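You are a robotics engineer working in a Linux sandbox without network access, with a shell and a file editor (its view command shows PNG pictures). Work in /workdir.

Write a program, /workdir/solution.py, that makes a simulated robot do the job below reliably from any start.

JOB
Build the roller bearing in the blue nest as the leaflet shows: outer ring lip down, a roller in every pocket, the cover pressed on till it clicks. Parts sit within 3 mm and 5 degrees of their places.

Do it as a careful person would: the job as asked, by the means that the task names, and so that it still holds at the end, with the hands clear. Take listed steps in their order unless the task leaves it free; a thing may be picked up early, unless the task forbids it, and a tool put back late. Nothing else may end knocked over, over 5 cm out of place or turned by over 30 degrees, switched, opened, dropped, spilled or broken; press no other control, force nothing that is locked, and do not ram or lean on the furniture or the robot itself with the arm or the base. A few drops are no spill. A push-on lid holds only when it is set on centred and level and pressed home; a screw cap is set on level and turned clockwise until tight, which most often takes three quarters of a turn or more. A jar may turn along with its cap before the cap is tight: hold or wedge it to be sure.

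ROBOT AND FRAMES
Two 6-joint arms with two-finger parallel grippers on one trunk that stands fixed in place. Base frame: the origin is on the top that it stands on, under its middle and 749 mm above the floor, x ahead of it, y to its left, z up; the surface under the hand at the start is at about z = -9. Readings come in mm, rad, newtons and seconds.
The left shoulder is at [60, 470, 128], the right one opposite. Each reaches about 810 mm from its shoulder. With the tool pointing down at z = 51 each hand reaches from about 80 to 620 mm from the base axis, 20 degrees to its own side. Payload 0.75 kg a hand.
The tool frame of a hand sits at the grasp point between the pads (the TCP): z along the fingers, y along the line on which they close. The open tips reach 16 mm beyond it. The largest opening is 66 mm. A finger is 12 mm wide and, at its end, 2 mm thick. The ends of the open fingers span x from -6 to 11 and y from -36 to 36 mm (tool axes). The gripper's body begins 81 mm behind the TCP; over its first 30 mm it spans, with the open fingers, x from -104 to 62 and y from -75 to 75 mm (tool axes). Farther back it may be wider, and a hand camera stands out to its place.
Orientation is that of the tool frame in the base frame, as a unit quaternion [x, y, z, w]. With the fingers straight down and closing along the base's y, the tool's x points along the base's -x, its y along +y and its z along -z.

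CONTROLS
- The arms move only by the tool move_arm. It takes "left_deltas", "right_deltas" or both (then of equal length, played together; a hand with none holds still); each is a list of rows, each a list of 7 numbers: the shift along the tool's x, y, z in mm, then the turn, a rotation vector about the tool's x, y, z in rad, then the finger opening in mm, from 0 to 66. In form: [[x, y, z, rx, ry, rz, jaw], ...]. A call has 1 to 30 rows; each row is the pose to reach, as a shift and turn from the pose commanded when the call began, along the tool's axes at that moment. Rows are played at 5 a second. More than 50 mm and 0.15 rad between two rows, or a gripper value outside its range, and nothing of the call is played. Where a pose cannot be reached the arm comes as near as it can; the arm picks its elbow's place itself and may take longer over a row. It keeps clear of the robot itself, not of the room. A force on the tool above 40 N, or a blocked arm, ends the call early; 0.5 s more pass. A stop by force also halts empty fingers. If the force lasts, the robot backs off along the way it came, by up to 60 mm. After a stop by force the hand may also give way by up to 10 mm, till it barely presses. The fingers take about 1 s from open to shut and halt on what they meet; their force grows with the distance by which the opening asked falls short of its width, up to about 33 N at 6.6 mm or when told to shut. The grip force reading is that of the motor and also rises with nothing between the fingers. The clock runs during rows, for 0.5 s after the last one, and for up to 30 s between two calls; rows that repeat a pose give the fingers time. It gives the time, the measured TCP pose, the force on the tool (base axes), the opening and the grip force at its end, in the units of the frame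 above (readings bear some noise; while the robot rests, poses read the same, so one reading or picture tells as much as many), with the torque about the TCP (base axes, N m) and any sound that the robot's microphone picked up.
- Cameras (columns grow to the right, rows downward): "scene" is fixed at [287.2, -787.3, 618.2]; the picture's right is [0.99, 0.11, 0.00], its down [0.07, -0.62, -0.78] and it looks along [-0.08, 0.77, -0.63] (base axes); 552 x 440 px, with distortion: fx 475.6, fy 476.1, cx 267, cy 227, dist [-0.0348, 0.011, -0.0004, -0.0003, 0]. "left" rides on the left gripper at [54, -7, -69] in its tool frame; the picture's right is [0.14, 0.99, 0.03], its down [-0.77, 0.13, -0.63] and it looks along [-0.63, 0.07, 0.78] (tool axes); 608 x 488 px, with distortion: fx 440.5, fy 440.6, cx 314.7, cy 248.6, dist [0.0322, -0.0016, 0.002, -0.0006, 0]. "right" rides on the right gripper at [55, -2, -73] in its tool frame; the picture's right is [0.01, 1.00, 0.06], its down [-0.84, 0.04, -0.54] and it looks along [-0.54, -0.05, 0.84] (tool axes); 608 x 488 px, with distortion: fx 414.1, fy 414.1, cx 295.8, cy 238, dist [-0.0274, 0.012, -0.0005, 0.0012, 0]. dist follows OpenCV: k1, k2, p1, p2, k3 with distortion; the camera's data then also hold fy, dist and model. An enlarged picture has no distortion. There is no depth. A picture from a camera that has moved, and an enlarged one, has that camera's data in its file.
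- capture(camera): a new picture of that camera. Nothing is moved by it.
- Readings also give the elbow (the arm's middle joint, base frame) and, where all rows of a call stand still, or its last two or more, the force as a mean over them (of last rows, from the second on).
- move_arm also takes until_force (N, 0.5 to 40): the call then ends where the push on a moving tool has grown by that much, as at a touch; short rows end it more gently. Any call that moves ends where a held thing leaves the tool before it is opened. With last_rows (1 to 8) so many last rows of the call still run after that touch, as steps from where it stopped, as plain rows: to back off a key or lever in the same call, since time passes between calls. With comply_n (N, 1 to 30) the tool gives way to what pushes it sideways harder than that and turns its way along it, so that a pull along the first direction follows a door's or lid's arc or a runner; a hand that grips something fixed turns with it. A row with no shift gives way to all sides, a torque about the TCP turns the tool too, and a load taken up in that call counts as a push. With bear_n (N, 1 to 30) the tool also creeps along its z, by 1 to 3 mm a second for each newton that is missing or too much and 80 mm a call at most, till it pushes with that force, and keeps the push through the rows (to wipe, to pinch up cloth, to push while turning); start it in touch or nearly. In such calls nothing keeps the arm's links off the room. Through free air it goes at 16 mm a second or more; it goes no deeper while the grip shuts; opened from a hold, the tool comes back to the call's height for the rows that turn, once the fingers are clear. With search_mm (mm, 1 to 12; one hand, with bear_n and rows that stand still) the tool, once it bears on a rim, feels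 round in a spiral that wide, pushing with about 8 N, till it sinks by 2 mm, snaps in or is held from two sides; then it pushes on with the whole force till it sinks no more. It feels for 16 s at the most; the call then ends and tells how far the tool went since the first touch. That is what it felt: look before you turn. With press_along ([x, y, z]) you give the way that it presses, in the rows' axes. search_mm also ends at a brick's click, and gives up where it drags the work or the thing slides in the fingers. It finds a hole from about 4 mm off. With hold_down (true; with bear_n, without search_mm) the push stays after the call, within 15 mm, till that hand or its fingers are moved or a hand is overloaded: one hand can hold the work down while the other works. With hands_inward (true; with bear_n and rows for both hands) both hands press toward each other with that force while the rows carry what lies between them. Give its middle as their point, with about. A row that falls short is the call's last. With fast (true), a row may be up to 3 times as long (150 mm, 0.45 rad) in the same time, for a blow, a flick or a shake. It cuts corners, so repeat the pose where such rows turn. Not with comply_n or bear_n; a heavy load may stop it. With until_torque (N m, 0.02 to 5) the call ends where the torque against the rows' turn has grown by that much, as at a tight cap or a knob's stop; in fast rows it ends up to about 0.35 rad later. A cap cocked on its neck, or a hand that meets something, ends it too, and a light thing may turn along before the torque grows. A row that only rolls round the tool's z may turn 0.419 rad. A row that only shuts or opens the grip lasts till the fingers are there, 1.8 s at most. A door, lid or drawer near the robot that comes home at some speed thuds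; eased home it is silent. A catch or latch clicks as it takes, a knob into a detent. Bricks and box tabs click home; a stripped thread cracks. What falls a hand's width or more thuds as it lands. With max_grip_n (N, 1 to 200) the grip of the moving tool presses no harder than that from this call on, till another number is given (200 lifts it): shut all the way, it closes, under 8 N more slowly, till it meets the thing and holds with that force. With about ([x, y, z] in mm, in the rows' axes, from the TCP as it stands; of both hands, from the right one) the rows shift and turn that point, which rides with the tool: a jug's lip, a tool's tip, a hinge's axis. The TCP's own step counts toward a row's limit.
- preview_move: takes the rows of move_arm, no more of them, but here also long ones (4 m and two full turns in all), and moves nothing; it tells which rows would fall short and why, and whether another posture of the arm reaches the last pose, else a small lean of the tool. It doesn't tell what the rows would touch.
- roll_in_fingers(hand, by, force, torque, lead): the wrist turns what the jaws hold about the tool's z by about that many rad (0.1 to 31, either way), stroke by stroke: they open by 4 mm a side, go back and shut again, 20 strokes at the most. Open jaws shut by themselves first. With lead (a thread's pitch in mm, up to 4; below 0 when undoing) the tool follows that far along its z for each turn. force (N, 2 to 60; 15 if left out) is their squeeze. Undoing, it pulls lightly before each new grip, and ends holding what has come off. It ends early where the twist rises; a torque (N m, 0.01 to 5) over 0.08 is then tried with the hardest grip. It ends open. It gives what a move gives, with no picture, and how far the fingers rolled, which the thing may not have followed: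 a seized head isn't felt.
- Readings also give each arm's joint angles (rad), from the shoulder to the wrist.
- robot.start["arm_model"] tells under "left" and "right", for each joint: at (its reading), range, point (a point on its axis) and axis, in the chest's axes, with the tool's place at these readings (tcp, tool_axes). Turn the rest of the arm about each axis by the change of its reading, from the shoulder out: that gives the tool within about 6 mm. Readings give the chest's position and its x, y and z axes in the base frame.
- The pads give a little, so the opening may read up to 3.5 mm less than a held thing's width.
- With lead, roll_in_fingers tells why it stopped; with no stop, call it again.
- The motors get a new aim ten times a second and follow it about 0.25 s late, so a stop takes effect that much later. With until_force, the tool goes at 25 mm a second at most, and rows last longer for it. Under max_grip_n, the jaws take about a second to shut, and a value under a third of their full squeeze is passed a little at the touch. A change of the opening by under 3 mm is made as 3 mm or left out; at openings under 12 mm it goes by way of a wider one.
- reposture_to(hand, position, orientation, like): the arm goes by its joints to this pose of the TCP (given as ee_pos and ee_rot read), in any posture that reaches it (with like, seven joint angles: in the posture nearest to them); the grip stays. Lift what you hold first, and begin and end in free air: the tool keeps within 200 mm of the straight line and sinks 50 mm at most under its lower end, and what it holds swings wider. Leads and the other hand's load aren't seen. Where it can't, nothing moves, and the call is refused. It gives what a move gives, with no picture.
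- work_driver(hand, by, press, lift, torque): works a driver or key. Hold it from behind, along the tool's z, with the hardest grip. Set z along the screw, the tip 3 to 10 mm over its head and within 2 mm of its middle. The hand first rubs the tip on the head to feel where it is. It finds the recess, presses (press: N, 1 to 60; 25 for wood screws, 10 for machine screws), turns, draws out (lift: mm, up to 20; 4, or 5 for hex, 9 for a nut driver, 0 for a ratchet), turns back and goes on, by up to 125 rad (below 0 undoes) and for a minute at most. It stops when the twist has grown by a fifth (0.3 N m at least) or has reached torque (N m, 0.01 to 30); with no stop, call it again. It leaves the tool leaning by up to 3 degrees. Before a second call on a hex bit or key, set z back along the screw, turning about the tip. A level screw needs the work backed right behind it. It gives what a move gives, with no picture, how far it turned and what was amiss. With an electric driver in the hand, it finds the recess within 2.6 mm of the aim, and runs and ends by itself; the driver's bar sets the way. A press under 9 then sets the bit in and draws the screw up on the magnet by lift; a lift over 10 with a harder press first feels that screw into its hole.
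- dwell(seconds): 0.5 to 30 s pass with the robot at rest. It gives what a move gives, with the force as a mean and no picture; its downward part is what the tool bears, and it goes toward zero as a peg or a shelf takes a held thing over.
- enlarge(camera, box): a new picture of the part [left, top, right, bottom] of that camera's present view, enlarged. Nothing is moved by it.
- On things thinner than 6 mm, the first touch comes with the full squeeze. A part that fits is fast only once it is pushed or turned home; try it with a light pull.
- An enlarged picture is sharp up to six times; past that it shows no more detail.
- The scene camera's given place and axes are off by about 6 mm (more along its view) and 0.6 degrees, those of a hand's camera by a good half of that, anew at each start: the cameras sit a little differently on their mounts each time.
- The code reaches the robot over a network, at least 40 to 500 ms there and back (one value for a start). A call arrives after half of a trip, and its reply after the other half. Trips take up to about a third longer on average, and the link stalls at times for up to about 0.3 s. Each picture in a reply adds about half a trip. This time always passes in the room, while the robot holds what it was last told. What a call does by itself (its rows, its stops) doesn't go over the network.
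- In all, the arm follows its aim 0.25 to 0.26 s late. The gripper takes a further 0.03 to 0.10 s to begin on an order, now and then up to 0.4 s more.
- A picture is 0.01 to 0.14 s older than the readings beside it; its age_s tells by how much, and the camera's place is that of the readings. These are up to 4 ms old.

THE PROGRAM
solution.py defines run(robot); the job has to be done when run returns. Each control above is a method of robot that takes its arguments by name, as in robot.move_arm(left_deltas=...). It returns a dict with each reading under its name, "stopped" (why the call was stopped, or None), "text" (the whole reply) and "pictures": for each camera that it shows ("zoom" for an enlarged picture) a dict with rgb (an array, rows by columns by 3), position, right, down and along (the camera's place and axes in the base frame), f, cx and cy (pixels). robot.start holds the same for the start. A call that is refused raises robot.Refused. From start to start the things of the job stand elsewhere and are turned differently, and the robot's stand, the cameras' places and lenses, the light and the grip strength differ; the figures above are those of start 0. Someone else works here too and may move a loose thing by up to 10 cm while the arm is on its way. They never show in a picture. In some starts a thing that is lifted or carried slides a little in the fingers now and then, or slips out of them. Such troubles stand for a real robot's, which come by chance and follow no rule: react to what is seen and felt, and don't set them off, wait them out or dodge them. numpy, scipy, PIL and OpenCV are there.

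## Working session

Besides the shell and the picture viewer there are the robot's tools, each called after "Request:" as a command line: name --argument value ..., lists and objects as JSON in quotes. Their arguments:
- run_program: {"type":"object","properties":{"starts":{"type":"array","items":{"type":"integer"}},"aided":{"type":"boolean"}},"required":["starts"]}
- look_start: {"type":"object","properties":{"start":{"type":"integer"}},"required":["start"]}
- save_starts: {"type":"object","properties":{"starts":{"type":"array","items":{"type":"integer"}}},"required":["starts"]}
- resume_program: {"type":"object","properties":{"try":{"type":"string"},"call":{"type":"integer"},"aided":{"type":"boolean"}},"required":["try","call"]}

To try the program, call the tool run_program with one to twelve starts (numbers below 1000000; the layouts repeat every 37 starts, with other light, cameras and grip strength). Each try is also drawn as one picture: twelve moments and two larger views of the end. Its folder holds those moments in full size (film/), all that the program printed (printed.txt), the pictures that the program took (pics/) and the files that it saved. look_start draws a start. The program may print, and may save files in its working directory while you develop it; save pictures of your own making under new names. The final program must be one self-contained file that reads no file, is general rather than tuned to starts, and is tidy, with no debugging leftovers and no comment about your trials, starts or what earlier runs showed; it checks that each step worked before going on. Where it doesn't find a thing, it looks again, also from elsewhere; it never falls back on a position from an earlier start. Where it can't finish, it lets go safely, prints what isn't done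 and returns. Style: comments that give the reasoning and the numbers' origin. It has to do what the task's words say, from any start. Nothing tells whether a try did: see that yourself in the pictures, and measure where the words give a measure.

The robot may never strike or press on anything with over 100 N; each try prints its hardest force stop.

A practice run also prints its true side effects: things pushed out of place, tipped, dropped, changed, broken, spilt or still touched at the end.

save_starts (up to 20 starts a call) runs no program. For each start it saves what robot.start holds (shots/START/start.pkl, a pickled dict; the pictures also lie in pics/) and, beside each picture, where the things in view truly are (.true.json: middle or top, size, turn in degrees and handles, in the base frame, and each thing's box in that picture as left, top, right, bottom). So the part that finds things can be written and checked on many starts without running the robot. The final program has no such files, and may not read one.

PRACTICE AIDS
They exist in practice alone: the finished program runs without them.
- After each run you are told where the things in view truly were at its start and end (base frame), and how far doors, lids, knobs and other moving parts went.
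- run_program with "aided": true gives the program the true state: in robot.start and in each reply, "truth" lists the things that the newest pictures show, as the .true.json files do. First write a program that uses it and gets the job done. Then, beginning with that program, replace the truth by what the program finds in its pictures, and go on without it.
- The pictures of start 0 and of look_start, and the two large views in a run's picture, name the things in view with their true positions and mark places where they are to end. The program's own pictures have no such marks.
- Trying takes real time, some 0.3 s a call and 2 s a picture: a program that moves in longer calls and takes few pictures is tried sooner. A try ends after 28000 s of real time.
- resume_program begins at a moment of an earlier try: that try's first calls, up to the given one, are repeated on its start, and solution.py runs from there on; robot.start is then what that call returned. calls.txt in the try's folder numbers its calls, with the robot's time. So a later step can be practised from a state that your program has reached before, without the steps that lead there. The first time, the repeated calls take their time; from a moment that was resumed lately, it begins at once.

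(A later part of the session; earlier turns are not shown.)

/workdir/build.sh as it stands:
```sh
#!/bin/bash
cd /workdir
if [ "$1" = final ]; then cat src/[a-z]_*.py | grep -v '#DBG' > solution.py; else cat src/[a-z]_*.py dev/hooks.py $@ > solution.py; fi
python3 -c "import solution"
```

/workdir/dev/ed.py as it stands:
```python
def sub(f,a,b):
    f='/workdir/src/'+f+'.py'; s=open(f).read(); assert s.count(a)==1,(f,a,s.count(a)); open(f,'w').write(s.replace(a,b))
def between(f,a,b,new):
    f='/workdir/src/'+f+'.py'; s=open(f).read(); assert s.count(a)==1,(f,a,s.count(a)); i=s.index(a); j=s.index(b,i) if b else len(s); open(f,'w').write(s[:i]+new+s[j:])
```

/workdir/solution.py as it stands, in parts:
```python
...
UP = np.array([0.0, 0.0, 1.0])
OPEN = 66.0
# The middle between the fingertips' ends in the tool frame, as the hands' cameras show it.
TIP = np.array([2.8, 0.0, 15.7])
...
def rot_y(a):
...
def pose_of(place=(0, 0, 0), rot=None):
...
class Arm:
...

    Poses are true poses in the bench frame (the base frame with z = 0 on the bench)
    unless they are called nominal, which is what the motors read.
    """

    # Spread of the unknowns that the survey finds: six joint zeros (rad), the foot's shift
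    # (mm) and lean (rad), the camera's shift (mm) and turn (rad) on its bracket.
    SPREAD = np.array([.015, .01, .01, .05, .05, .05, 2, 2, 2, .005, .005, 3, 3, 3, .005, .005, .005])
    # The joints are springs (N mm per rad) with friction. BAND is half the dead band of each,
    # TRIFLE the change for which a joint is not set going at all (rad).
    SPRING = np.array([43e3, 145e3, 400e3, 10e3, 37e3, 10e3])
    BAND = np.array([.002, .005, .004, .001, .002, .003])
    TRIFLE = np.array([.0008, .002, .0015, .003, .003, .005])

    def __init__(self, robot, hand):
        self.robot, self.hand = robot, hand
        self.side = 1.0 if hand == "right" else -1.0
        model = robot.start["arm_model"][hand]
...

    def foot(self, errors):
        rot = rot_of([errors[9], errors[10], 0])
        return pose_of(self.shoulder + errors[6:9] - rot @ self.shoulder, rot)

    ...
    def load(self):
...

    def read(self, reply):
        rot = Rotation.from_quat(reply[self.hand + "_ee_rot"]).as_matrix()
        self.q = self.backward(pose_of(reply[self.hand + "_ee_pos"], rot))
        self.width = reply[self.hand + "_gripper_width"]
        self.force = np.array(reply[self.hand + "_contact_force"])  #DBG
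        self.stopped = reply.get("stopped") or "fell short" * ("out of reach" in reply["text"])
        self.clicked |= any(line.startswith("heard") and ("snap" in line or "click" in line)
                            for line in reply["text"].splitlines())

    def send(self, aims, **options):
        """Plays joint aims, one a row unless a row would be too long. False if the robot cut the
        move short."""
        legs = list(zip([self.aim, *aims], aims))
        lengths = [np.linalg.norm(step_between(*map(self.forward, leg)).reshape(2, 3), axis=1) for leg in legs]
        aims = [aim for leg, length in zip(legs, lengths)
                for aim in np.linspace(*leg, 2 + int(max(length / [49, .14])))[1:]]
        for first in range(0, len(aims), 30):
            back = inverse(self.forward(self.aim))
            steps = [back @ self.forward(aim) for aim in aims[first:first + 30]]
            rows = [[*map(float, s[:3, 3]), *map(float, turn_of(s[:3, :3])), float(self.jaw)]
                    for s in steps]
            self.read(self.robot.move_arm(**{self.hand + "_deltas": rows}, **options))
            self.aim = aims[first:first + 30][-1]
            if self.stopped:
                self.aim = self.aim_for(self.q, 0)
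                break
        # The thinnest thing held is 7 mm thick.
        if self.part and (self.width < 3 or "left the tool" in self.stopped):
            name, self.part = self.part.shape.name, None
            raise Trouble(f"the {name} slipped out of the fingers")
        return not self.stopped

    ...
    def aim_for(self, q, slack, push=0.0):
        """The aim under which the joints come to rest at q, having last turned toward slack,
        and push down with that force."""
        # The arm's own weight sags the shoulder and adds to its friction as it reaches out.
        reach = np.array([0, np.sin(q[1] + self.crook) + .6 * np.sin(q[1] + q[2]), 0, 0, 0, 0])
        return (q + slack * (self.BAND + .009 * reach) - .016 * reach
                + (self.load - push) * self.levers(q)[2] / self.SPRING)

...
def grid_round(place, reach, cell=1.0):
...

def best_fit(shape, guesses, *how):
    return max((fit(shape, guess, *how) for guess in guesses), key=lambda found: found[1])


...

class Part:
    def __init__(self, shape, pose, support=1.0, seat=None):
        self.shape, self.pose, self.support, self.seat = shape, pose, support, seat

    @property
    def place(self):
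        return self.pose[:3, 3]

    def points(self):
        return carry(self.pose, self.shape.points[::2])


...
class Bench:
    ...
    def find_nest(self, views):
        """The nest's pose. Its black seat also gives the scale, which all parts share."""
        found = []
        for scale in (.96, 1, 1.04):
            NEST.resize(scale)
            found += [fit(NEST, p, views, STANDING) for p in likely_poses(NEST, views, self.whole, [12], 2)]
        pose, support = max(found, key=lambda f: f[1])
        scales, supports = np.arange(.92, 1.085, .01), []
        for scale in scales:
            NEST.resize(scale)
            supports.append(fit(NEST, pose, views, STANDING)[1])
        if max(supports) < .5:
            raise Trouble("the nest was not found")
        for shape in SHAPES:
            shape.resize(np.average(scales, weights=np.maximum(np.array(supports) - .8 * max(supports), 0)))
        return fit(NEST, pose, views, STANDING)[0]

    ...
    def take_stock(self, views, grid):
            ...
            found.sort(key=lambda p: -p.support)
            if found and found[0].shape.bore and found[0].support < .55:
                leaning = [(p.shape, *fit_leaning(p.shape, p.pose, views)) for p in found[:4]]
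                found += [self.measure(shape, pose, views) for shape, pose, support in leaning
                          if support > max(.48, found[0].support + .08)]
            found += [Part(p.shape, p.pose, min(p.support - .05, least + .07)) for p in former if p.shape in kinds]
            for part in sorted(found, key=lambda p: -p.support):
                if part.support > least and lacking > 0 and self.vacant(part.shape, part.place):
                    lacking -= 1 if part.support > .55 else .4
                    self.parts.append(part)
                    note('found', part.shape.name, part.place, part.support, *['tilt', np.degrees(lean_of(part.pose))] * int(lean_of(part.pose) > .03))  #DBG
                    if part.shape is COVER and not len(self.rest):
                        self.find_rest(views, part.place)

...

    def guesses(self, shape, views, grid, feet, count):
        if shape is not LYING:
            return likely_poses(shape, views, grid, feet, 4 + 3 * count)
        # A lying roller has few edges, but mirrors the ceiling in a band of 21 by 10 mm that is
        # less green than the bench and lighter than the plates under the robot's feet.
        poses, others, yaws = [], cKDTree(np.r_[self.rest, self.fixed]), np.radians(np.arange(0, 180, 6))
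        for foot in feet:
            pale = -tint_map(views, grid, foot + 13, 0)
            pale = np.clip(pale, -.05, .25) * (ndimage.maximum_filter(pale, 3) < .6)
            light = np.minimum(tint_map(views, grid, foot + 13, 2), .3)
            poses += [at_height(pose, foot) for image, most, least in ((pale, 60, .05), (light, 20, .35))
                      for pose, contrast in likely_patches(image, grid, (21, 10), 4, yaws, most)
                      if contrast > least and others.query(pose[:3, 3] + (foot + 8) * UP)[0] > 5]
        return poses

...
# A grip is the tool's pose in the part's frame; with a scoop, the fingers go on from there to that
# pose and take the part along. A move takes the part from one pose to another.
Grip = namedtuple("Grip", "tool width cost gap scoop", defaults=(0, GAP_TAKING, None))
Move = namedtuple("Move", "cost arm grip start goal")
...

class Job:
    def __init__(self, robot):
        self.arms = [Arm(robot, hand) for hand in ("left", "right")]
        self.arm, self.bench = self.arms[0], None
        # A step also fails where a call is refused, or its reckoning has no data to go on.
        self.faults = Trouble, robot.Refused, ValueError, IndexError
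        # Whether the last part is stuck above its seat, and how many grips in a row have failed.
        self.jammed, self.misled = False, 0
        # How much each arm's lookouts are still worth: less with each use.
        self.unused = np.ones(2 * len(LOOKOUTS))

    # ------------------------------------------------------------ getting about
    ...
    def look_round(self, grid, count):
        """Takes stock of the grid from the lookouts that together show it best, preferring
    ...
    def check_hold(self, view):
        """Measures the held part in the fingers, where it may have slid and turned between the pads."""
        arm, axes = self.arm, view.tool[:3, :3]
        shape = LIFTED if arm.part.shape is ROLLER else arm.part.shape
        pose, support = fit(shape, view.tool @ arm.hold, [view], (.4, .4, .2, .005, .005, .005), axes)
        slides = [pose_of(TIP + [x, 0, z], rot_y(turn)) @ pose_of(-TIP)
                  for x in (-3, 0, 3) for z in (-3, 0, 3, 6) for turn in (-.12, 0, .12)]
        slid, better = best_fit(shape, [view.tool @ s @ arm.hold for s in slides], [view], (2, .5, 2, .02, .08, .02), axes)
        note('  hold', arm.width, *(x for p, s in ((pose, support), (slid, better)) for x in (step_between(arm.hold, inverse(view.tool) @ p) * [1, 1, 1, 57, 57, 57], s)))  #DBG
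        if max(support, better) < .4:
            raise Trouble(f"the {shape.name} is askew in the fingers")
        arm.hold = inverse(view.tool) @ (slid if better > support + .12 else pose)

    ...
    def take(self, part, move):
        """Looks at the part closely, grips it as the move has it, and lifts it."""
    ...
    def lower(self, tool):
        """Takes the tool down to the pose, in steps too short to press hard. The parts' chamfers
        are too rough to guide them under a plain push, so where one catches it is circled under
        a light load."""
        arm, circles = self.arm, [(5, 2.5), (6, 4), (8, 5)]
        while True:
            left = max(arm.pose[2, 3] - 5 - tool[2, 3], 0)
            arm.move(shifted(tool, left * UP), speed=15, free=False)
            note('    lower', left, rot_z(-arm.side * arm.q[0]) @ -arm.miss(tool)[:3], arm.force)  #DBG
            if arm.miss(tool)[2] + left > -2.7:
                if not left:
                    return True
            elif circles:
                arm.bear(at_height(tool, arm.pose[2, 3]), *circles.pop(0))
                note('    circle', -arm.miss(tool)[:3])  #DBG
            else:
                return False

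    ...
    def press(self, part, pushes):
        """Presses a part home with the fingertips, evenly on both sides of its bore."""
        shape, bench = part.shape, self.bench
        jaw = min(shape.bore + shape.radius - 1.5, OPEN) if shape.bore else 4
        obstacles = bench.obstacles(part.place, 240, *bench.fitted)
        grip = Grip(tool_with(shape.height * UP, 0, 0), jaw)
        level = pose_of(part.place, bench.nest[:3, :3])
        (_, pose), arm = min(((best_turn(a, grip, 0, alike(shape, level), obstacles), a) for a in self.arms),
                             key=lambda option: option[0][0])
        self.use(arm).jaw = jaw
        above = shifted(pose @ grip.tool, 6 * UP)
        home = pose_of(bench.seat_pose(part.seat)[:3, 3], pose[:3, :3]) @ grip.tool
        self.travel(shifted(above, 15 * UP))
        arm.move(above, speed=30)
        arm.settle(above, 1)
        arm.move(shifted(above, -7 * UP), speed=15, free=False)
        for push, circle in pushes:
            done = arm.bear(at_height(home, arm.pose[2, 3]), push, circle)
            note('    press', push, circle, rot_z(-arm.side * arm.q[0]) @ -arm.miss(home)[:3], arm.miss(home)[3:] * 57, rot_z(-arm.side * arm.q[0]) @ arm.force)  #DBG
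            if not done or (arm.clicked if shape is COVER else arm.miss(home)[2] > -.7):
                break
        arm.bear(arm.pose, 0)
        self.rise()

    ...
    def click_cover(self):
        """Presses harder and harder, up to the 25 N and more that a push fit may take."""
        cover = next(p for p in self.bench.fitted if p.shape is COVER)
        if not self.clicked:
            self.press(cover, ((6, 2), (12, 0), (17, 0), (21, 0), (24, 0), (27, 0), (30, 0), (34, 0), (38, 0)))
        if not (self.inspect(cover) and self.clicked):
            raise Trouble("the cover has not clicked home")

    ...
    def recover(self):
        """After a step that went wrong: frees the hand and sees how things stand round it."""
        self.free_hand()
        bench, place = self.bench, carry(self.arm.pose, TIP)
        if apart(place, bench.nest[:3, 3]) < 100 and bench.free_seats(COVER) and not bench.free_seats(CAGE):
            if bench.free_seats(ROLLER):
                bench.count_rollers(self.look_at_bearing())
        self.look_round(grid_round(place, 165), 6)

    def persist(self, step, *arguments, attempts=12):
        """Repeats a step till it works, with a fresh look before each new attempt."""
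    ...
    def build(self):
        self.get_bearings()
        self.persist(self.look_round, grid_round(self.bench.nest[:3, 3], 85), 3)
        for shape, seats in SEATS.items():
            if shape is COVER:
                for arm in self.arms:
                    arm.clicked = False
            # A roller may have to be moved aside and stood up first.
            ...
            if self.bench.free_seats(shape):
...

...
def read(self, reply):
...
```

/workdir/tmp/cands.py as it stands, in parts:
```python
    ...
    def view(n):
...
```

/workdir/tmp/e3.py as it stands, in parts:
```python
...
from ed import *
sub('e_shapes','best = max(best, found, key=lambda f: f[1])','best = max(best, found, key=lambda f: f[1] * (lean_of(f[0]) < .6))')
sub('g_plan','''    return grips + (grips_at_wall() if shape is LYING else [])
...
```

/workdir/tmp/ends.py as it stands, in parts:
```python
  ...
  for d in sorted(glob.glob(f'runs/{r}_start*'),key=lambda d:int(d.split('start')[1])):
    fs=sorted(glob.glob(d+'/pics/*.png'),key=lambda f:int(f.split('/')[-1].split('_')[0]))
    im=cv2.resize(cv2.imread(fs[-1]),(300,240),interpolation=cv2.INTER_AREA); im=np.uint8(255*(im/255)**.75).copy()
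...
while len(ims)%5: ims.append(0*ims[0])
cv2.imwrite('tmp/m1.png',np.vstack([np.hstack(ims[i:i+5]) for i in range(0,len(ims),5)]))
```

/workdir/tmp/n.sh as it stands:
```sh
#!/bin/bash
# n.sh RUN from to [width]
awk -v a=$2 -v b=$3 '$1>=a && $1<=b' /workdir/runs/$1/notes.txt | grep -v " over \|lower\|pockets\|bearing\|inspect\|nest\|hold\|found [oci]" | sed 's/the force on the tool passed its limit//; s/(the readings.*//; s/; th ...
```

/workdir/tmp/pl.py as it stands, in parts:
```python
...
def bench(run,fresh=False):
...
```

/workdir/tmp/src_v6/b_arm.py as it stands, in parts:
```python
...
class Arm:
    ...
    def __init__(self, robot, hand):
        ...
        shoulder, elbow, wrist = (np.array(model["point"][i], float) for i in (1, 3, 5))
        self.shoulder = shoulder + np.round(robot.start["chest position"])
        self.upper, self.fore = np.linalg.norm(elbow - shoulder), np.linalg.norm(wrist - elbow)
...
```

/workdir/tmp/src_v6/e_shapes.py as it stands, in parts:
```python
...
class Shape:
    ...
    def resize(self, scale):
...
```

```bash
cd /workdir && tmp/n.sh 037_start127 56 64 150 | grep -v "found roller\|found lying" | head -8; grep " found cage\| found outer" runs/037_start127/notes.txt runs/037_start135/notes.txt | cut -c1-120; python3 - <<'EOF'
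import sys; sys.path.insert(0,'dev')
from ed import *
sub('a_head','OPEN = 66.0\n',"# The grippers' largest opening.\nOPEN = 66.0\n")
sub('b_arm','''    # The joints are springs (N mm per rad) with friction. BAND is half the dead band of each,
    # TRIFLE the change for which a joint is not set going at all (rad).''','''    # The joints are springs (N mm per rad) with friction, both measured as the readings' lag behind
    # the aim. BAND is half the dead band of each, TRIFLE the change for which a joint is not set
    # going at all (rad).''')
sub('b_arm','''        """Plays joint aims, one a row unless a row would be too long. False if the robot cut the
        move short."""''','''        """Plays joint aims, one a row unless that would pass a row's 50 mm or 0.15 rad. False if the
        robot cut the move short."""''')
sub('b_arm','''        # The arm's own weight sags the shoulder and adds to its friction as it reaches out.
''','''        # The arm's own weight sags the shoulder and adds to its friction as it reaches out: by
        # 0.016 and 0.009 rad for the moment of a level upper arm, of which the forearm's is 0.6.
''')
sub('b_arm','''    def read(self, reply):
''','''    def read(self, reply):
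        """Takes in a reply. The joint angles come from the tool's pose, which is given more finely."""
''')
sub('b_arm','''    def foot(self, errors):
''','''    def foot(self, errors):
        """The shift and lean of the whole arm under these errors."""
''')
sub('e_shapes','''def best_fit(shape, guesses, *how):
''','''def best_fit(shape, guesses, *how):
    """The best supported of the fits from several guesses."""
''')
sub('f_bench','''                    lacking -= 1 if part.support > .55 else .4
''','''                    # A doubtful one leaves room for its rivals.
                    lacking -= 1 if part.support > .55 else .4
''')
sub('f_bench','''    def guesses(self, shape, views, grid, feet, count):
''','''    def guesses(self, shape, views, grid, feet, count):
        """Poses worth measuring where count parts of that shape are sought."""
''')
sub('g_plan','''# pose and take the part along. A move takes the part from one pose to another.
''','''# pose and take the part along. A move takes the part from one pose to another. Costs only rank
# the choices: 1 stands for a slight drawback, 10 for fingers that all but touch something.
''')
sub('h_job','''        a light load."""
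        arm, circles''','''        a light load."""
        # Push and radius for each try. A lag of 2.7 mm is more than the joints' friction accounts for.
        arm, circles''')
sub('h_job','''        """Presses a part home with the fingertips, evenly on both sides of its bore."""''','''        """Presses a part home with the fingertips, evenly on both sides of its bore. The pushes, each
        a force and a radius to circle by, are tried in turn till it is down or clicks."""''')
sub('h_job','''        self.look_round(grid_round(place, 165), 6)
''','''        # This takes in the widest part after it has rolled or been moved by 10 cm.
        self.look_round(grid_round(place, 165), 6)
''')
sub('h_job','''        self.persist(self.look_round, grid_round(self.bench.nest''','''        # Rollers that stand on the nest are easily missed, and would be in the outer ring's way.
        self.persist(self.look_round, grid_round(self.bench.nest''')
sub('h_job','''        """Presses harder and harder, up to the 25 N and more that a push fit may take."""''','''        """Presses harder and harder till it clicks: a push fit takes up to 25 N, and the joints'
        friction swallows some of the push."""''')
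sub('h_job','''class Job:
''','''class Job:
    """The steps of the assembly, each with its check."""

''')
sub('f_bench','''class Part:
''','''class Part:
    """A part as last measured, with its seat once it is in the bearing."""

''')
EOF
./build.sh final; awk 'length>120 {print FILENAME": "FNR": "length}' solution.py; grep -n "note(\|DBG\|open(\|pickle\|traceback" solution.py; wc solution.py; python3 - <<'EOF'
import ast,re,collections
s=open('/workdir/solution.py').read(); t=ast.parse(s)
names=collections.Counter(re.findall(r'\w+',s))
for n in ast.walk(t):
    if isinstance(n,(ast.FunctionDef,ast.ClassDef)):
        used=sum(isinstance(m,ast.Name) and m.id==n.name or isinstance(m,ast.Attribute) and m.attr==n.name for m in ast.walk(t))
        if not used and n.name not in('__init__','run'): print('unused',n.name)
    if isinstance(n,ast.FunctionDef):
        st={m.id for m in ast.walk(n) if isinstance(m,ast.Name) and isinstance(m.ctx,ast.Store)}|{a.arg for a in n.args.args}
        ld={m.id for m in ast.walk(n) if isinstance(m,ast.Name) and isinstance(m.ctx,ast.Load)}
        if st-ld-{'_','self'}: print(n.name,st-ld-{'_','self'})
at={m.attr for m in ast.walk(t) if isinstance(m,ast.Attribute) and isinstance(m.ctx,ast.Store)}-{m.attr for m in ast.walk(t) if isinstance(m,ast.Attribute) and isinstance(m.ctx,ast.Load)}
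print(at)
EOF
```

```text
 56 TAKE outer ring [214.4 182.9 0.5] -> [284.4 11.1 12.2] left 2.75 lean 0.00 roll [-4.00 40.00]
 57   see [-2.2 -2.2 -0.0] 0.09 0
 57 TROUBLE the outer ring is not where it was seen 
 63 TAKE outer ring [313.9 175.3 -0.5] -> [284.4 11.1 12.2] left 2.75 lean 0.00 roll [3.00 40.00]
 64   see [-0.1 0.7 0.1] 0.90 0
 64   lip 0.89
 64   at grip [0.6 -0.3 0.1 -0.1 0.0 -0.3]
 64   shut 0.06
runs/037_start127/notes.txt: 46 found outer ring [216.9 178.2 -0.1] 0.65
runs/037_start127/notes.txt: 46 found cage [185.9 349.9 0.6] 0.65
runs/037_start127/notes.txt: 56 found outer ring [214.4 182.9 0.5] 0.68
runs/037_start127/notes.txt: 63 found outer ring [313.9 175.3 -0.5] 0.73
runs/037_start135/notes.txt: 46 found outer ring [407.4 305.8 -0.2] 0.82
runs/037_start135/notes.txt: 46 found cage [97.5 55.7 0.7] 0.60
runs/037_start135/notes.txt: 59 found cage [95.5 54.4 0.3] 0.64
runs/037_start135/notes.txt: 66 found cage [166.3 78.3 -0.1] 0.65
solution.py: 1376: 123
 1688 11410 88320 solution.py
find_nest {'support'}
set()
```

```bash
cd /workdir && sed -n 1376p solution.py; python3 - <<'EOF'
import sys; sys.path.insert(0,'dev')
from ed import *
sub('f_bench','pose, support = max(found, key=lambda f: f[1])','pose = max(found, key=lambda f: f[1])[0]')
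sub('h_job','''        slides = [pose_of(TIP + [x, 0, z], rot_y(turn)) @ pose_of(-TIP)
''','''        slides = [view.tool @ pose_of(TIP + [x, 0, z], rot_y(turn)) @ pose_of(-TIP) @ arm.hold
''')
sub('h_job','best_fit(shape, [view.tool @ s @ arm.hold for s in slides], [view]','best_fit(shape, slides, [view]')
EOF
./build.sh final; awk 'length>120' solution.py; cp -r src tmp/src_v7; md5sum solution.py
```

```text
        slid, better = best_fit(shape, [view.tool @ s @ arm.hold for s in slides], [view], (2, .5, 2, .02, .08, .02), axes)
026ef7bfc314ce82714a90e17e2c5319  solution.py
```

Request:
run_program --starts '[2025,2026,2027,2028,2030,2031,2034,2004,2005,2011]'

```text
start 2025: the program ran to its end; ended at 738 s after 476 calls; force stops 0; side effects: none; picture: runs/038_start2025/film.png
truly, at the start (base frame, mm): outer ring middle [401.0, 156.0, 9.0], turned -98.0 degrees; brass cage middle [157.0, 339.0, 7.0], turned 43.0 degrees; bearing roller middle [163.0, 133.0, 5.0], turned -49.0 degrees; bearing roller middle [156.0, -263.0, 5.0], turned 56.0 degrees; bearing roller middle [447.0, -39.0, 5.0], turned 53.0 degrees; bearing roller middle [163.0, -103.0, 5.0], turned -150.0 degrees; bearing roller middle [367.0, -84.0, 5.0], turned 51.0 degrees; bearing roller middle [407.0, -167.0, 5.0], turned -111.0 degrees; bearing roller middle [346.0, -125.0, 5.0], turned -43.0 degrees; bearing roller middle [351.0, -200.0, 5.0], turned 142.0 degrees; bearing roller middle [65.0, -58.0, 5.0], turned 21.0 degrees; bearing roller middle [319.0, -388.0, 5.0], turned 153.0 degrees; inner ring middle [385.0, 23.0, 9.0], turned -90.0 degrees; brass cage cover middle [324.0, 313.0, 8.0], turned -68.0 degrees; roller holder middle [262.0, -222.0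, 1.0], turned -90.0 degrees; wooden rest middle [328.0, 315.0, 0.0], turned -70.0 degrees
truly, at the end (base frame, mm): outer ring middle [252.0, 28.0, 20.0], turned -116.0 degrees; brass cage middle [252.0, 28.0, 18.0], turned -5.0 degrees; bearing roller middle [266.0, 59.0, 19.0], turned -36.0 degrees; bearing roller middle [282.0, 46.0, 19.0], turned 53.0 degrees; bearing roller middle [223.0, 10.0, 19.0], turned 77.0 degrees; bearing roller middle [260.0, -6.0, 19.0], turned 69.0 degrees; bearing roller middle [226.0, 51.0, 19.0], turned -89.0 degrees; bearing roller middle [279.0, 5.0, 19.0], turned -36.0 degrees; bearing roller middle [218.0, 30.0, 19.0], turned 169.0 degrees; bearing roller middle [286.0, 25.0, 19.0], turned -5.0 degrees; inner ring middle [253.0, 27.0, 20.0], turned -97.0 degrees; brass cage cover middle [252.0, 28.0, 33.0], turned -73.0 degrees; wooden rest middle [328.0, 316.0, 0.0], turned -69.0 degrees; roller holder middle [262.0, -222.0, 1.0], turned -90.0 degrees
The bearing is built.

start 2026: the program ran to its end; ended at 984 s after 567 calls; force stops 0; side effects: none; picture: runs/038_start2026/film.png
truly, at the start (base frame, mm): outer ring middle [222.0, 187.0, 15.0], turned 172.0 degrees; brass cage middle [201.0, 299.0, 13.0], turned 142.0 degrees; bearing roller middle [422.0, -460.0, 11.0], turned -29.0 degrees; bearing roller middle [430.0, -51.0, 11.0], turned -75.0 degrees; bearing roller middle [444.0, -300.0, 11.0], turned 111.0 degrees; bearing roller middle [66.0, -270.0, 11.0], turned 22.0 degrees; bearing roller middle [334.0, -511.0, 11.0], turned -7.0 degrees; bearing roller middle [287.0, 63.0, 11.0], turned -171.0 degrees; bearing roller middle [283.0, 19.0, 7.0], turned 90.0 degrees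; bearing roller middle [172.0, -79.0, 7.0], turned -89.0 degrees; bearing roller middle [194.0, -257.0, 11.0], turned 37.0 degrees; bearing roller middle [383.0, -71.0, 11.0], turned 60.0 degrees; inner ring middle [415.0, -115.0, 15.0], turned -15.0 degrees; brass cage cover middle [464.0, 183.0, 14.0], turned 117.0 degrees; roller holder middle [296.0, -314.0, 7.0], turned -91.0 degrees; wooden rest middle [463.0, 187.0, 5.0], turned -57.0 degrees
truly, at the end (base frame, mm): outer ring middle [270.0, -64.0, 27.0], turned 152.0 degrees; brass cage middle [270.0, -64.0, 25.0], turned 120.0 degrees; bearing roller middle [234.0, -72.0, 26.0], turned 32.0 degrees; bearing roller middle [246.0, -91.0, 26.0], turned -61.0 degrees; bearing roller middle [288.0, -95.0, 26.0], turned 145.0 degrees; bearing roller middle [303.0, -78.0, 26.0], turned -4.0 degrees; bearing roller middle [305.0, -56.0, 26.0], turned 72.0 degrees; bearing roller middle [252.0, -32.0, 26.0], turned -164.0 degrees; bearing roller middle [273.0, -28.0, 26.0], turned -59.0 degrees; bearing roller middle [294.0, -37.0, 26.0], turned 78.0 degrees; bearing roller middle [237.0, -49.0, 26.0], turned 58.0 degrees; bearing roller middle [266.0, -100.0, 26.0], turned 35.0 degrees; inner ring middle [269.0, -64.0, 27.0], turned 1.0 degrees; brass cage cover middle [270.0, -64.0, 41.0], turned 109.0 degrees; roller holder middle [296.0, -314.0, 7.0], turned -91.0 degrees; wooden rest middle [463.0, 188.0, 5.0], turned -57.0 degrees
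The bearing is built.

start 2027: the program ran to its end; ended at 744 s after 447 calls; force stops 0; side effects: none; picture: runs/038_start2027/film.png
truly, at the start (base frame, mm): outer ring middle [99.0, 272.0, 6.0], turned 141.0 degrees; brass cage middle [351.0, 436.0, 4.0], turned -158.0 degrees; bearing roller middle [421.0, -5.0, 2.0], turned 164.0 degrees; bearing roller middle [401.0, -107.0, 2.0], turned -87.0 degrees; bearing roller middle [192.0, 75.0, 2.0], turned 44.0 degrees; bearing roller middle [264.0, 71.0, 14.0], turned 143.0 degrees; bearing roller middle [408.0, -52.0, 2.0], turned -149.0 degrees; bearing roller middle [251.0, 269.0, 2.0], turned 160.0 degrees; bearing roller middle [289.0, 94.0, 14.0], turned -109.0 degrees; bearing roller middle [204.0, -305.0, 2.0], turned 52.0 degrees; bearing roller middle [385.0, 218.0, 2.0], turned 9.0 degrees; bearing roller middle [204.0, 35.0, 2.0], turned 77.0 degrees; inner ring middle [453.0, 203.0, 6.0], turned 92.0 degrees; brass cage cover middle [518.0, 356.0, 6.0], turned 74.0 degrees; roller holder middle [323.0, -135.0, -1.0], turned -67.0 degrees; leaflet middle [558.0, -52.0, 121.0], turned -87.0 degrees
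truly, at the end (base frame, mm): outer ring middle [303.0, 125.0, 17.0], turned 150.0 degrees; brass cage middle [303.0, 125.0, 15.0], turned 152.0 degrees; bearing roller middle [269.0, 121.0, 17.0], turned 149.0 degrees; bearing roller middle [319.0, 94.0, 17.0], turned -72.0 degrees; bearing roller middle [328.0, 149.0, 17.0], turned 75.0 degrees; bearing roller middle [334.0, 109.0, 17.0], turned -148.0 degrees; bearing roller middle [279.0, 101.0, 17.0], turned -167.0 degrees; bearing roller middle [310.0, 159.0, 17.0], turned 159.0 degrees; bearing roller middle [337.0, 130.0, 17.0], turned 15.0 degrees; inner ring middle [304.0, 125.0, 17.0], turned 113.0 degrees; brass cage cover middle [303.0, 125.0, 30.0], turned -45.0 degrees; wooden rest middle [520.0, 354.0, -2.0], turned -110.0 degrees; roller holder middle [323.0, -135.0, -1.0], turned -67.0 degrees
The bearing is built.

start 2028: the program ran to its end; ended at 700 s after 447 calls; force stops 0; side effects: none; picture: runs/038_start2028/film.png
truly, at the start (base frame, mm): outer ring middle [340.0, 168.0, 11.0], turned 82.0 degrees; brass cage middle [155.0, 339.0, 9.0], turned -92.0 degrees; bearing roller middle [385.0, -319.0, 7.0], turned -110.0 degrees; bearing roller middle [359.0, -111.0, 7.0], turned -166.0 degrees; bearing roller middle [383.0, -169.0, 7.0], turned 7.0 degrees; bearing roller middle [371.0, -39.0, 7.0], turned 125.0 degrees; bearing roller middle [157.0, -28.0, 7.0], turned 5.0 degrees; bearing roller middle [383.0, 59.0, 7.0], turned -65.0 degrees; bearing roller middle [378.0, -424.0, 7.0], turned 95.0 degrees; bearing roller middle [132.0, -200.0, 7.0], turned -116.0 degrees; bearing roller middle [246.0, -266.0, 7.0], turned -42.0 degrees; bearing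 roller middle [363.0, 7.0, 7.0], turned -119.0 degrees; inner ring middle [165.0, -87.0, 11.0], turned 167.0 degrees; brass cage cover middle [295.0, 309.0, 10.0], turned 84.0 degrees; leaflet middle [570.0, -11.0, 119.0], turned -81.0 degrees; roller holder middle [301.0, -261.0, 3.0], turned -87.0 degrees
truly, at the end (base frame, mm): outer ring middle [267.0, -10.0, 23.0], turned 107.0 degrees; brass cage middle [267.0, -10.0, 20.0], turned 0.0 degrees; bearing roller middle [232.0, -10.0, 22.0], turned -67.0 degrees; bearing roller middle [302.0, -10.0, 22.0], turned -140.0 degrees; bearing roller middle [257.0, -43.0, 22.0], turned -5.0 degrees; bearing roller middle [256.0, 24.0, 22.0], turned -67.0 degrees; bearing roller middle [278.0, -43.0, 22.0], turned 152.0 degrees; bearing roller middle [295.0, -30.0, 22.0], turned 18.0 degrees; bearing roller middle [239.0, 10.0, 22.0], turned -136.0 degrees; inner ring middle [268.0, -10.0, 23.0], turned 158.0 degrees; brass cage cover middle [267.0, -10.0, 36.0], turned -166.0 degrees; wooden rest middle [297.0, 303.0, 2.0], turned -102.0 degrees; roller holder middle [301.0, -261.0, 3.0], turned -87.0 degrees
The bearing is built.

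start 2030: the program ran to its end; ended at 707 s after 461 calls; force stops 0; side effects: none; picture: runs/038_start2030/film.png
truly, at the start (base frame, mm): outer ring middle [203.0, 186.0, 11.0], turned -76.0 degrees; brass cage middle [224.0, 295.0, 9.0], turned -69.0 degrees; bearing roller middle [325.0, -378.0, 7.0], turned 149.0 degrees; bearing roller middle [115.0, -37.0, 7.0], turned 65.0 degrees; bearing roller middle [446.0, -370.0, 7.0], turned 120.0 degrees; bearing roller middle [108.0, -135.0, 7.0], turned -18.0 degrees; bearing roller middle [421.0, -146.0, 7.0], turned 152.0 degrees; bearing roller middle [198.0, -139.0, 7.0], turned -53.0 degrees; bearing roller middle [388.0, -181.0, 7.0], turned 89.0 degrees; bearing roller middle [401.0, 96.0, 7.0], turned -114.0 degrees; bearing roller middle [438.0, 49.0, 7.0], turned -74.0 degrees; bearing roller middle [437.0, -38.0, 7.0], turned 35.0 degrees; inner ring middle [411.0, 159.0, 11.0], turned -64.0 degrees; brass cage cover middle [363.0, 339.0, 11.0], turned -116.0 degrees; roller holder middle [315.0, -204.0, 3.0], turned -85.0 degrees; wooden rest middle [366.0, 342.0, 2.0], turned -88.0 degrees
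truly, at the end (base frame, mm): outer ring middle [282.0, 44.0, 23.0], turned -72.0 degrees; brass cage middle [282.0, 44.0, 21.0], turned -72.0 degrees; bearing roller middle [311.0, 65.0, 22.0], turned -161.0 degrees; bearing roller middle [253.0, 66.0, 22.0], turned 143.0 degrees; bearing roller middle [294.0, 10.0, 22.0], turned 173.0 degrees; bearing roller middle [253.0, 23.0, 22.0], turned -32.0 degrees; bearing roller middle [246.0, 44.0, 22.0], turned 171.0 degrees; bearing roller middle [312.0, 23.0, 22.0], turned -50.0 degrees; bearing roller middle [318.0, 44.0, 22.0], turned 115.0 degrees; bearing roller middle [293.0, 78.0, 22.0], turned -124.0 degrees; bearing roller middle [271.0, 79.0, 22.0], turned -90.0 degrees; bearing roller middle [271.0, 10.0, 22.0], turned 61.0 degrees; inner ring middle [283.0, 44.0, 23.0], turned -86.0 degrees; brass cage cover middle [282.0, 44.0, 37.0], turned -97.0 degrees; wooden rest middle [367.0, 342.0, 2.0], turned -87.0 degrees; roller holder middle [315.0, -204.0, 3.0], turned -85.0 degrees
The bearing is built.

start 2031: the program ran to its end; ended at 895 s after 483 calls; force stops 0; side effects: none; picture: runs/038_start2031/film.png
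truly, at the start (base frame, mm): outer ring middle [243.0, 82.0, 7.0], turned 31.0 degrees; bearing roller middle [407.0, -345.0, -1.0], turned -85.0 degrees; bearing roller middle [314.0, -497.0, 3.0], turned -133.0 degrees; bearing roller middle [291.0, -94.0, 15.0], turned 88.0 degrees; bearing roller middle [473.0, -481.0, 3.0], turned 84.0 degrees; bearing roller middle [115.0, -270.0, 3.0], turned 166.0 degrees; bearing roller middle [471.0, -166.0, 3.0], turned 107.0 degrees; bearing roller middle [179.0, -288.0, 3.0], turned -77.0 degrees; bearing roller middle [389.0, -148.0, 3.0], turned 150.0 degrees; bearing roller middle [344.0, -152.0, 15.0], turned -101.0 degrees; bearing roller middle [191.0, -95.0, 3.0], turned 61.0 degrees; inner ring middle [414.0, 27.0, 7.0], turned -113.0 degrees; brass cage cover middle [417.0, 188.0, 5.0], turned -49.0 degrees; wooden rest middle [414.0, 192.0, -3.0], turned -48.0 degrees; roller holder middle [325.0, -338.0, 0.0], turned -87.0 degrees; leaflet middle [660.0, -211.0, 116.0], turned -83.0 degrees
truly, at the end (base frame, mm): outer ring middle [308.0, -93.0, 19.0], turned -29.0 degrees; brass cage middle [308.0, -94.0, 17.0], turned 97.0 degrees; bearing roller middle [325.0, -62.0, 18.0], turned -175.0 degrees; bearing roller middle [340.0, -79.0, 18.0], turned -62.0 degrees; bearing roller middle [291.0, -125.0, 18.0], turned 70.0 degrees; bearing roller middle [332.0, -119.0, 18.0], turned 137.0 degrees; bearing roller middle [312.0, -129.0, 18.0], turned 158.0 degrees; bearing roller middle [273.0, -87.0, 18.0], turned 135.0 degrees; bearing roller middle [284.0, -68.0, 18.0], turned -61.0 degrees; bearing roller middle [343.0, -100.0, 18.0], turned -155.0 degrees; bearing roller middle [304.0, -58.0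, 18.0], turned 50.0 degrees; inner ring middle [309.0, -93.0, 19.0], turned -118.0 degrees; brass cage cover middle [308.0, -94.0, 32.0], turned -55.0 degrees; roller holder middle [325.0, -338.0, 0.0], turned -87.0 degrees; wooden rest middle [413.0, 193.0, -3.0], turned -49.0 degrees
The bearing is built.

start 2034: the program ran to its end; ended at 815 s after 484 calls; force stops 0; side effects: none; picture: runs/038_start2034/film.png
truly, at the start (base frame, mm): outer ring middle [190.0, 185.0, 8.0], turned -77.0 degrees; brass cage middle [132.0, 321.0, 6.0], turned 128.0 degrees; bearing roller middle [478.0, -207.0, 4.0], turned -52.0 degrees; bearing roller middle [475.0, -67.0, 4.0], turned -57.0 degrees; bearing roller middle [433.0, -44.0, 4.0], turned -162.0 degrees; bearing roller middle [283.0, -7.0, 16.0], turned -139.0 degrees; bearing roller middle [310.0, -191.0, 4.0], turned 32.0 degrees; bearing roller middle [371.0, 9.0, 4.0], turned -59.0 degrees; bearing roller middle [472.0, -343.0, 4.0], turned -136.0 degrees; bearing roller middle [210.0, 1.0, 16.0], turned -125.0 degrees; inner ring middle [427.0, 40.0, 8.0], turned 84.0 degrees; brass cage cover middle [316.0, 205.0, 7.0], turned 63.0 degrees; wooden rest middle [313.0, 206.0, -1.0], turned -115.0 degrees; roller holder middle [308.0, -319.0, 0.0], turned -85.0 degrees; leaflet middle [629.0, -102.0, 124.0], turned -80.0 degrees
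truly, at the end (base frame, mm): outer ring middle [275.0, -27.0, 20.0], turned -57.0 degrees; brass cage middle [275.0, -26.0, 18.0], turned 47.0 degrees; bearing roller middle [251.0, -52.0, 19.0], turned -160.0 degrees; bearing roller middle [279.0, 9.0, 19.0], turned 8.0 degrees; bearing roller middle [242.0, -11.0, 19.0], turned -85.0 degrees; bearing roller middle [240.0, -33.0, 19.0], turned 155.0 degrees; bearing roller middle [299.0, 0.0, 19.0], turned 29.0 degrees; bearing roller middle [310.0, -19.0, 19.0], turned 34.0 degrees; inner ring middle [276.0, -27.0, 20.0], turned 69.0 degrees; brass cage cover middle [275.0, -26.0, 34.0], turned 134.0 degrees; roller holder middle [308.0, -319.0, 0.0], turned -85.0 degrees; wooden rest middle [313.0, 207.0, -1.0], turned -117.0 degrees
The bearing is built.

start 2004: the program ran to its end; ended at 832 s after 491 calls; force stops 0; side effects: none; picture: runs/038_start2004/film.png
truly, at the start (base frame, mm): outer ring middle [17.0, 162.0, 7.0], turned -74.0 degrees; brass cage middle [-72.0, 329.0, 5.0], turned -1.0 degrees; bearing roller middle [248.0, -197.0, 13.0], turned 155.0 degrees; bearing roller middle [369.0, 120.0, 3.0], turned 35.0 degrees; bearing roller middle [187.0, 83.0, 15.0], turned -110.0 degrees; bearing roller middle [332.0, -224.0, 3.0], turned -113.0 degrees; bearing roller middle [392.0, -189.0, 3.0], turned -29.0 degrees; bearing roller middle [85.0, 66.0, 3.0], turned -134.0 degrees; bearing roller middle [55.0, -214.0, 3.0], turned 144.0 degrees; bearing roller middle [320.0, -107.0, 3.0], turned 68.0 degrees; bearing roller middle [314.0, 19.0, 3.0], turned -73.0 degrees; bearing roller middle [338.0, -22.0, 3.0], turned -41.0 degrees; inner ring middle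 [215.0, 205.0, 7.0], turned 28.0 degrees; brass cage cover middle [435.0, 227.0, 5.0], turned 43.0 degrees; roller holder middle [223.0, -200.0, -1.0], turned -81.0 degrees; leaflet middle [543.0, -125.0, 118.0], turned -76.0 degrees
truly, at the end (base frame, mm): outer ring middle [206.0, 43.0, 19.0], turned -49.0 degrees; brass cage middle [206.0, 43.0, 16.0], turned 65.0 degrees; bearing roller middle [232.0, 18.0, 18.0], turned 167.0 degrees; bearing roller middle [221.0, 75.0, 18.0], turned 37.0 degrees; bearing roller middle [199.0, 78.0, 18.0], turned -115.0 degrees; bearing roller middle [191.0, 10.0, 18.0], turned -72.0 degrees; bearing roller middle [175.0, 25.0, 18.0], turned 2.0 degrees; bearing roller middle [180.0, 67.0, 18.0], turned 158.0 degrees; bearing roller middle [171.0, 47.0, 18.0], turned 141.0 degrees; bearing roller middle [242.0, 38.0, 18.0], turned 76.0 degrees; bearing roller middle [237.0, 60.0, 18.0], turned -74.0 degrees; bearing roller middle [213.0, 8.0, 18.0], turned -34.0 degrees; inner ring middle [206.0, 42.0, 19.0], turned 29.0 degrees; brass cage cover middle [206.0, 43.0, 32.0], turned -64.0 degrees; roller holder middle [222.0, -200.0, -1.0], turned -81.0 degrees; wooden rest middle [433.0, 233.0, -3.0], turned -129.0 degrees
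The bearing is built.

start 2005: the program ran to its end; ended at 841 s after 535 calls; force stops 0; side effects: none; picture: runs/038_start2005/film.png
truly, at the start (base frame, mm): outer ring middle [29.0, 226.0, 5.0], turned -165.0 degrees; brass cage middle [188.0, 262.0, 3.0], turned -114.0 degrees; bearing roller middle [135.0, -40.0, -2.0], turned -11.0 degrees; bearing roller middle [334.0, 182.0, 2.0], turned -34.0 degrees; bearing roller middle [355.0, -91.0, 2.0], turned 145.0 degrees; bearing roller middle [28.0, -332.0, 2.0], turned -134.0 degrees; bearing roller middle [279.0, -230.0, 2.0], turned -8.0 degrees; bearing roller middle [202.0, 150.0, -2.0], turned -10.0 degrees; bearing roller middle [40.0, -130.0, 2.0], turned -4.0 degrees; bearing roller middle [187.0, 25.0, 13.0], turned -76.0 degrees; bearing roller middle [335.0, 44.0, 2.0], turned -173.0 degrees; inner ring middle [333.0, -18.0, 5.0], turned 165.0 degrees; brass cage cover middle [338.0, 342.0, 4.0], turned -70.0 degrees; roller holder middle [172.0, -227.0, -2.0], turned -92.0 degrees; leaflet middle [554.0, 57.0, 115.0], turned -106.0 degrees; wooden rest middle [344.0, 342.0, -4.0], turned -54.0 degrees
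truly, at the end (base frame, mm): outer ring middle [202.0, 61.0, 17.0], turned -135.0 degrees; brass cage middle [203.0, 61.0, 15.0], turned -140.0 degrees; bearing roller middle [229.0, 83.0, 16.0], turned 95.0 degrees; bearing roller middle [211.0, 94.0, 16.0], turned -54.0 degrees; bearing roller middle [231.0, 43.0, 16.0], turned 21.0 degrees; bearing roller middle [236.0, 63.0, 16.0], turned 144.0 degrees; bearing roller middle [169.0, 59.0, 16.0], turned 6.0 degrees; bearing roller middle [174.0, 79.0, 16.0], turned -179.0 degrees; inner ring middle [203.0, 60.0, 17.0], turned -178.0 degrees; brass cage cover middle [203.0, 61.0, 30.0], turned -82.0 degrees; wooden rest middle [344.0, 342.0, -4.0], turned -53.0 degrees; roller holder middle [172.0, -227.0, -2.0], turned -92.0 degrees
The bearing is built.

start 2011: the program ran to its end; ended at 933 s after 546 calls; force stops 0; side effects: none; picture: runs/038_start2011/film.png
truly, at the start (base frame, mm): outer ring middle [323.0, 210.0, 16.0], turned -99.0 degrees; brass cage middle [393.0, 80.0, 13.0], turned 11.0 degrees; bearing roller middle [241.0, 98.0, 23.0], turned -65.0 degrees; bearing roller middle [175.0, -276.0, 12.0], turned -51.0 degrees; bearing roller middle [378.0, -45.0, 12.0], turned 84.0 degrees; bearing roller middle [314.0, 19.0, 23.0], turned 109.0 degrees; bearing roller middle [164.0, -143.0, 12.0], turned -9.0 degrees; bearing roller middle [152.0, 12.0, 12.0], turned -123.0 degrees; bearing roller middle [253.0, 63.0, 23.0], turned -25.0 degrees; bearing roller middle [287.0, 43.0, 23.0], turned -104.0 degrees; bearing roller middle [91.0, 59.0, 12.0], turned -153.0 degrees; bearing roller middle [174.0, -239.0, 12.0], turned 150.0 degrees; inner ring middle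 [120.0, 298.0, 16.0], turned 90.0 degrees; brass cage cover middle [307.0, 407.0, 14.0], turned -118.0 degrees; roller holder middle [282.0, -179.0, 8.0], turned -93.0 degrees; leaflet middle [569.0, -91.0, 137.0], turned -84.0 degrees
truly, at the end (base frame, mm): outer ring middle [256.0, 68.0, 27.0], turned -115.0 degrees; brass cage middle [256.0, 68.0, 25.0], turned 27.0 degrees; bearing roller middle [251.0, 103.0, 26.0], turned -77.0 degrees; bearing roller middle [282.0, 42.0, 26.0], turned -52.0 degrees; bearing roller middle [240.0, 36.0, 26.0], turned 99.0 degrees; bearing roller middle [220.0, 73.0, 26.0], turned 111.0 degrees; bearing roller middle [224.0, 51.0, 26.0], turned 3.0 degrees; bearing roller middle [292.0, 62.0, 26.0], turned -104.0 degrees; bearing roller middle [231.0, 93.0, 26.0], turned -30.0 degrees; bearing roller middle [273.0, 100.0, 26.0], turned -97.0 degrees; bearing roller middle [288.0, 84.0, 26.0], turned -156.0 degrees; bearing roller middle [262.0, 32.0, 26.0], turned 149.0 degrees; inner ring middle [256.0, 67.0, 27.0], turned 97.0 degrees; brass cage cover middle [256.0, 68.0, 41.0], turned 125.0 degrees; wooden rest middle [310.0, 409.0, 6.0], turned -124.0 degrees; roller holder middle [282.0, -179.0, 8.0], turned -93.0 degrees
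The bearing is built.
```

```bash
cd /workdir && cat > tmp/ver.py <<'EOF'
# for each try: the close-up of the bare outer ring in the nest, and the last one before the cover
import sys,glob,cv2,json,numpy as np
A,B=[],[]
for d in sorted(glob.glob(f'runs/{sys.argv[1]}_start*'),key=lambda d:int(d.split('start')[1])):
    fs=sorted(glob.glob(d+'/pics/*.png'),key=lambda f:int(f.split('/')[-1].split('_')[0]))[49:]
    def hit(f):
        j=json.load(open(f[:-3]+'json')); h,w=cv2.imread(f).shape[:2]
        r=np.array(j['along'])+(w/2-j['cx'])/j['f']*np.array(j['right'])+(h/2-j['cy'])/j['f']*np.array(j['down']); p=np.array(j['position'])
        return p+r*(35-p[2])/r[2],p[2]
    c,_=hit(fs[-1]); Z=[]
    for f in fs:
        if 'zoom' in f:
            p,z=hit(f)
            if np.linalg.norm(p-c)<15 and z<215: Z.append(f)
    def cover(f):
        im=cv2.imread(f).astype(float); return np.mean((im[...,2]>1.7*im[...,0])&(im[...,1]>.6*im[...,2])&(im[...,1]>40))
    cs=[cover(f) for f in Z]; k=max(i for i,c_ in enumerate(cs) if c_<.62*cs[-1])
    for L,f in((A,Z[0]),(B,Z[k])):
        im=cv2.resize(cv2.imread(f),(300,240),interpolation=cv2.INTER_AREA); im=np.uint8(255*(im/255)**.7).copy()
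        cv2.putText(im,d.split('start')[1],(3,14),0,.5,(0,255,255)); L.append(im)
ims=A+B; n=len(A)//2
cv2.imwrite('tmp/m1.png',np.vstack([np.hstack(ims[i:i+n]) for i in range(0,len(ims),n)]))
EOF
python3 tmp/ver.py 038
```

```text
(no output)
```

View /workdir/tmp/m1.png

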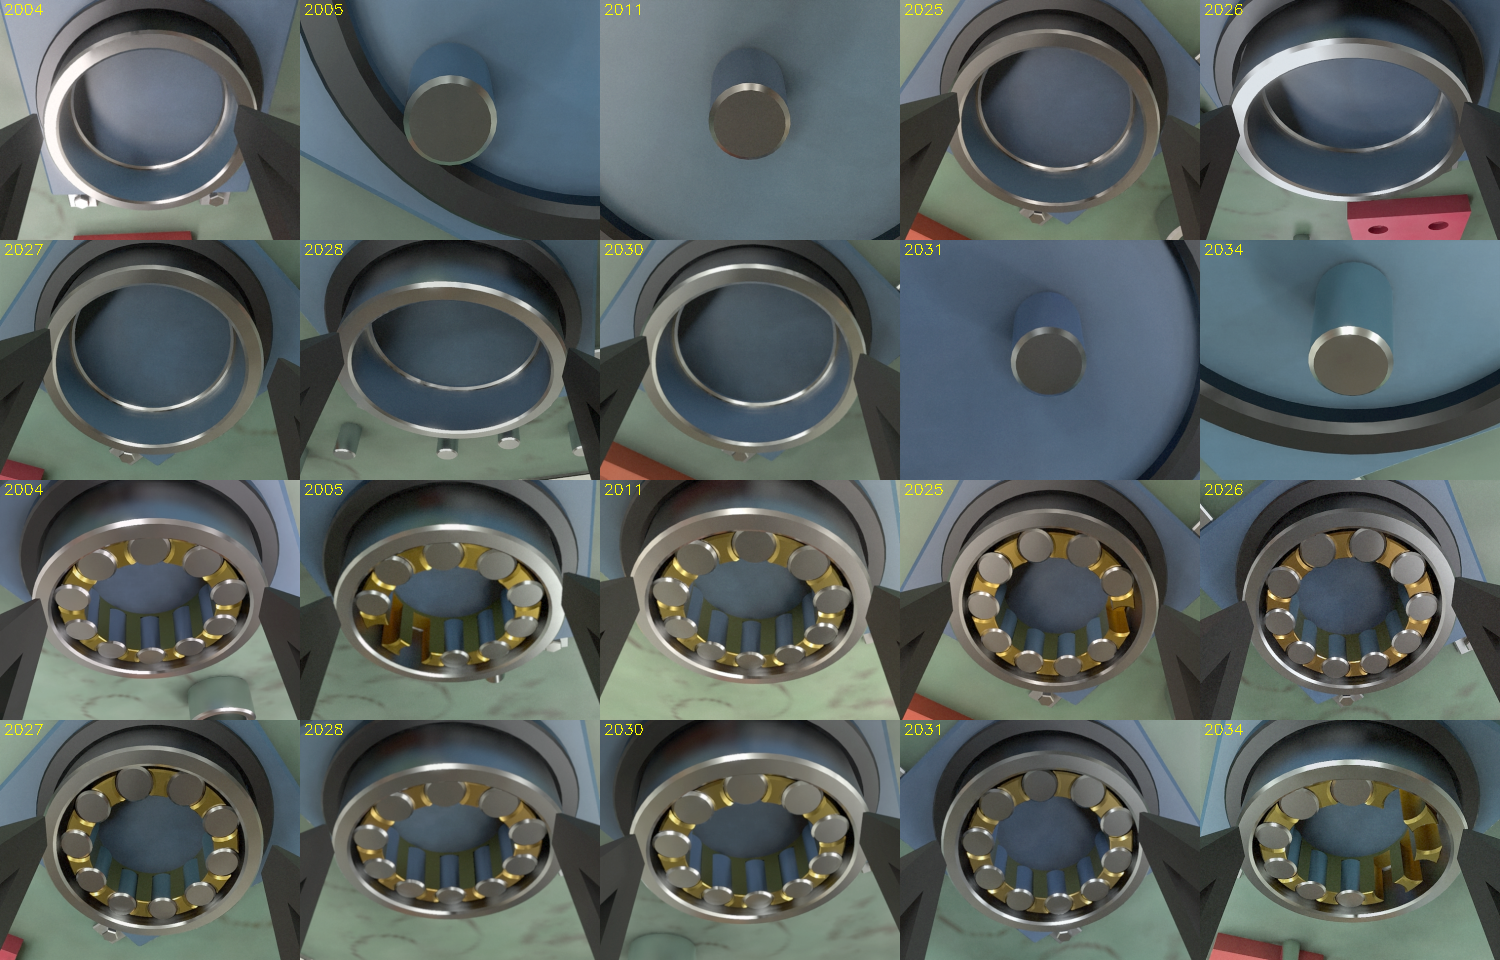

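```bash
cd /workdir && cat > tmp/last.py <<'EOF'
import sys,glob,cv2,numpy as np
rows=[]
for r in sys.argv[3:]:
    fs=sorted(glob.glob(f'runs/{r}/pics/*.png'),key=lambda f:int(f.split('/')[-1].split('_')[0]))[int(sys.argv[1]):int(sys.argv[2])]
    ims=[]
    for f in fs:
        im=cv2.resize(cv2.imread(f),(280,224),interpolation=cv2.INTER_AREA); im=np.uint8(255*(im/255)**.7).copy()
        cv2.putText(im,r.split('start')[1]+' '+f.split('/')[-1][:-4],(3,14),0,.45,(0,255,255)); ims.append(im)
    rows.append(np.hstack(ims))
cv2.imwrite('tmp/m1.png',np.vstack(rows))
EOF
python3 tmp/last.py -9 -4 038_start2005 038_start2025 038_start2034
```

```text
(no output)
```

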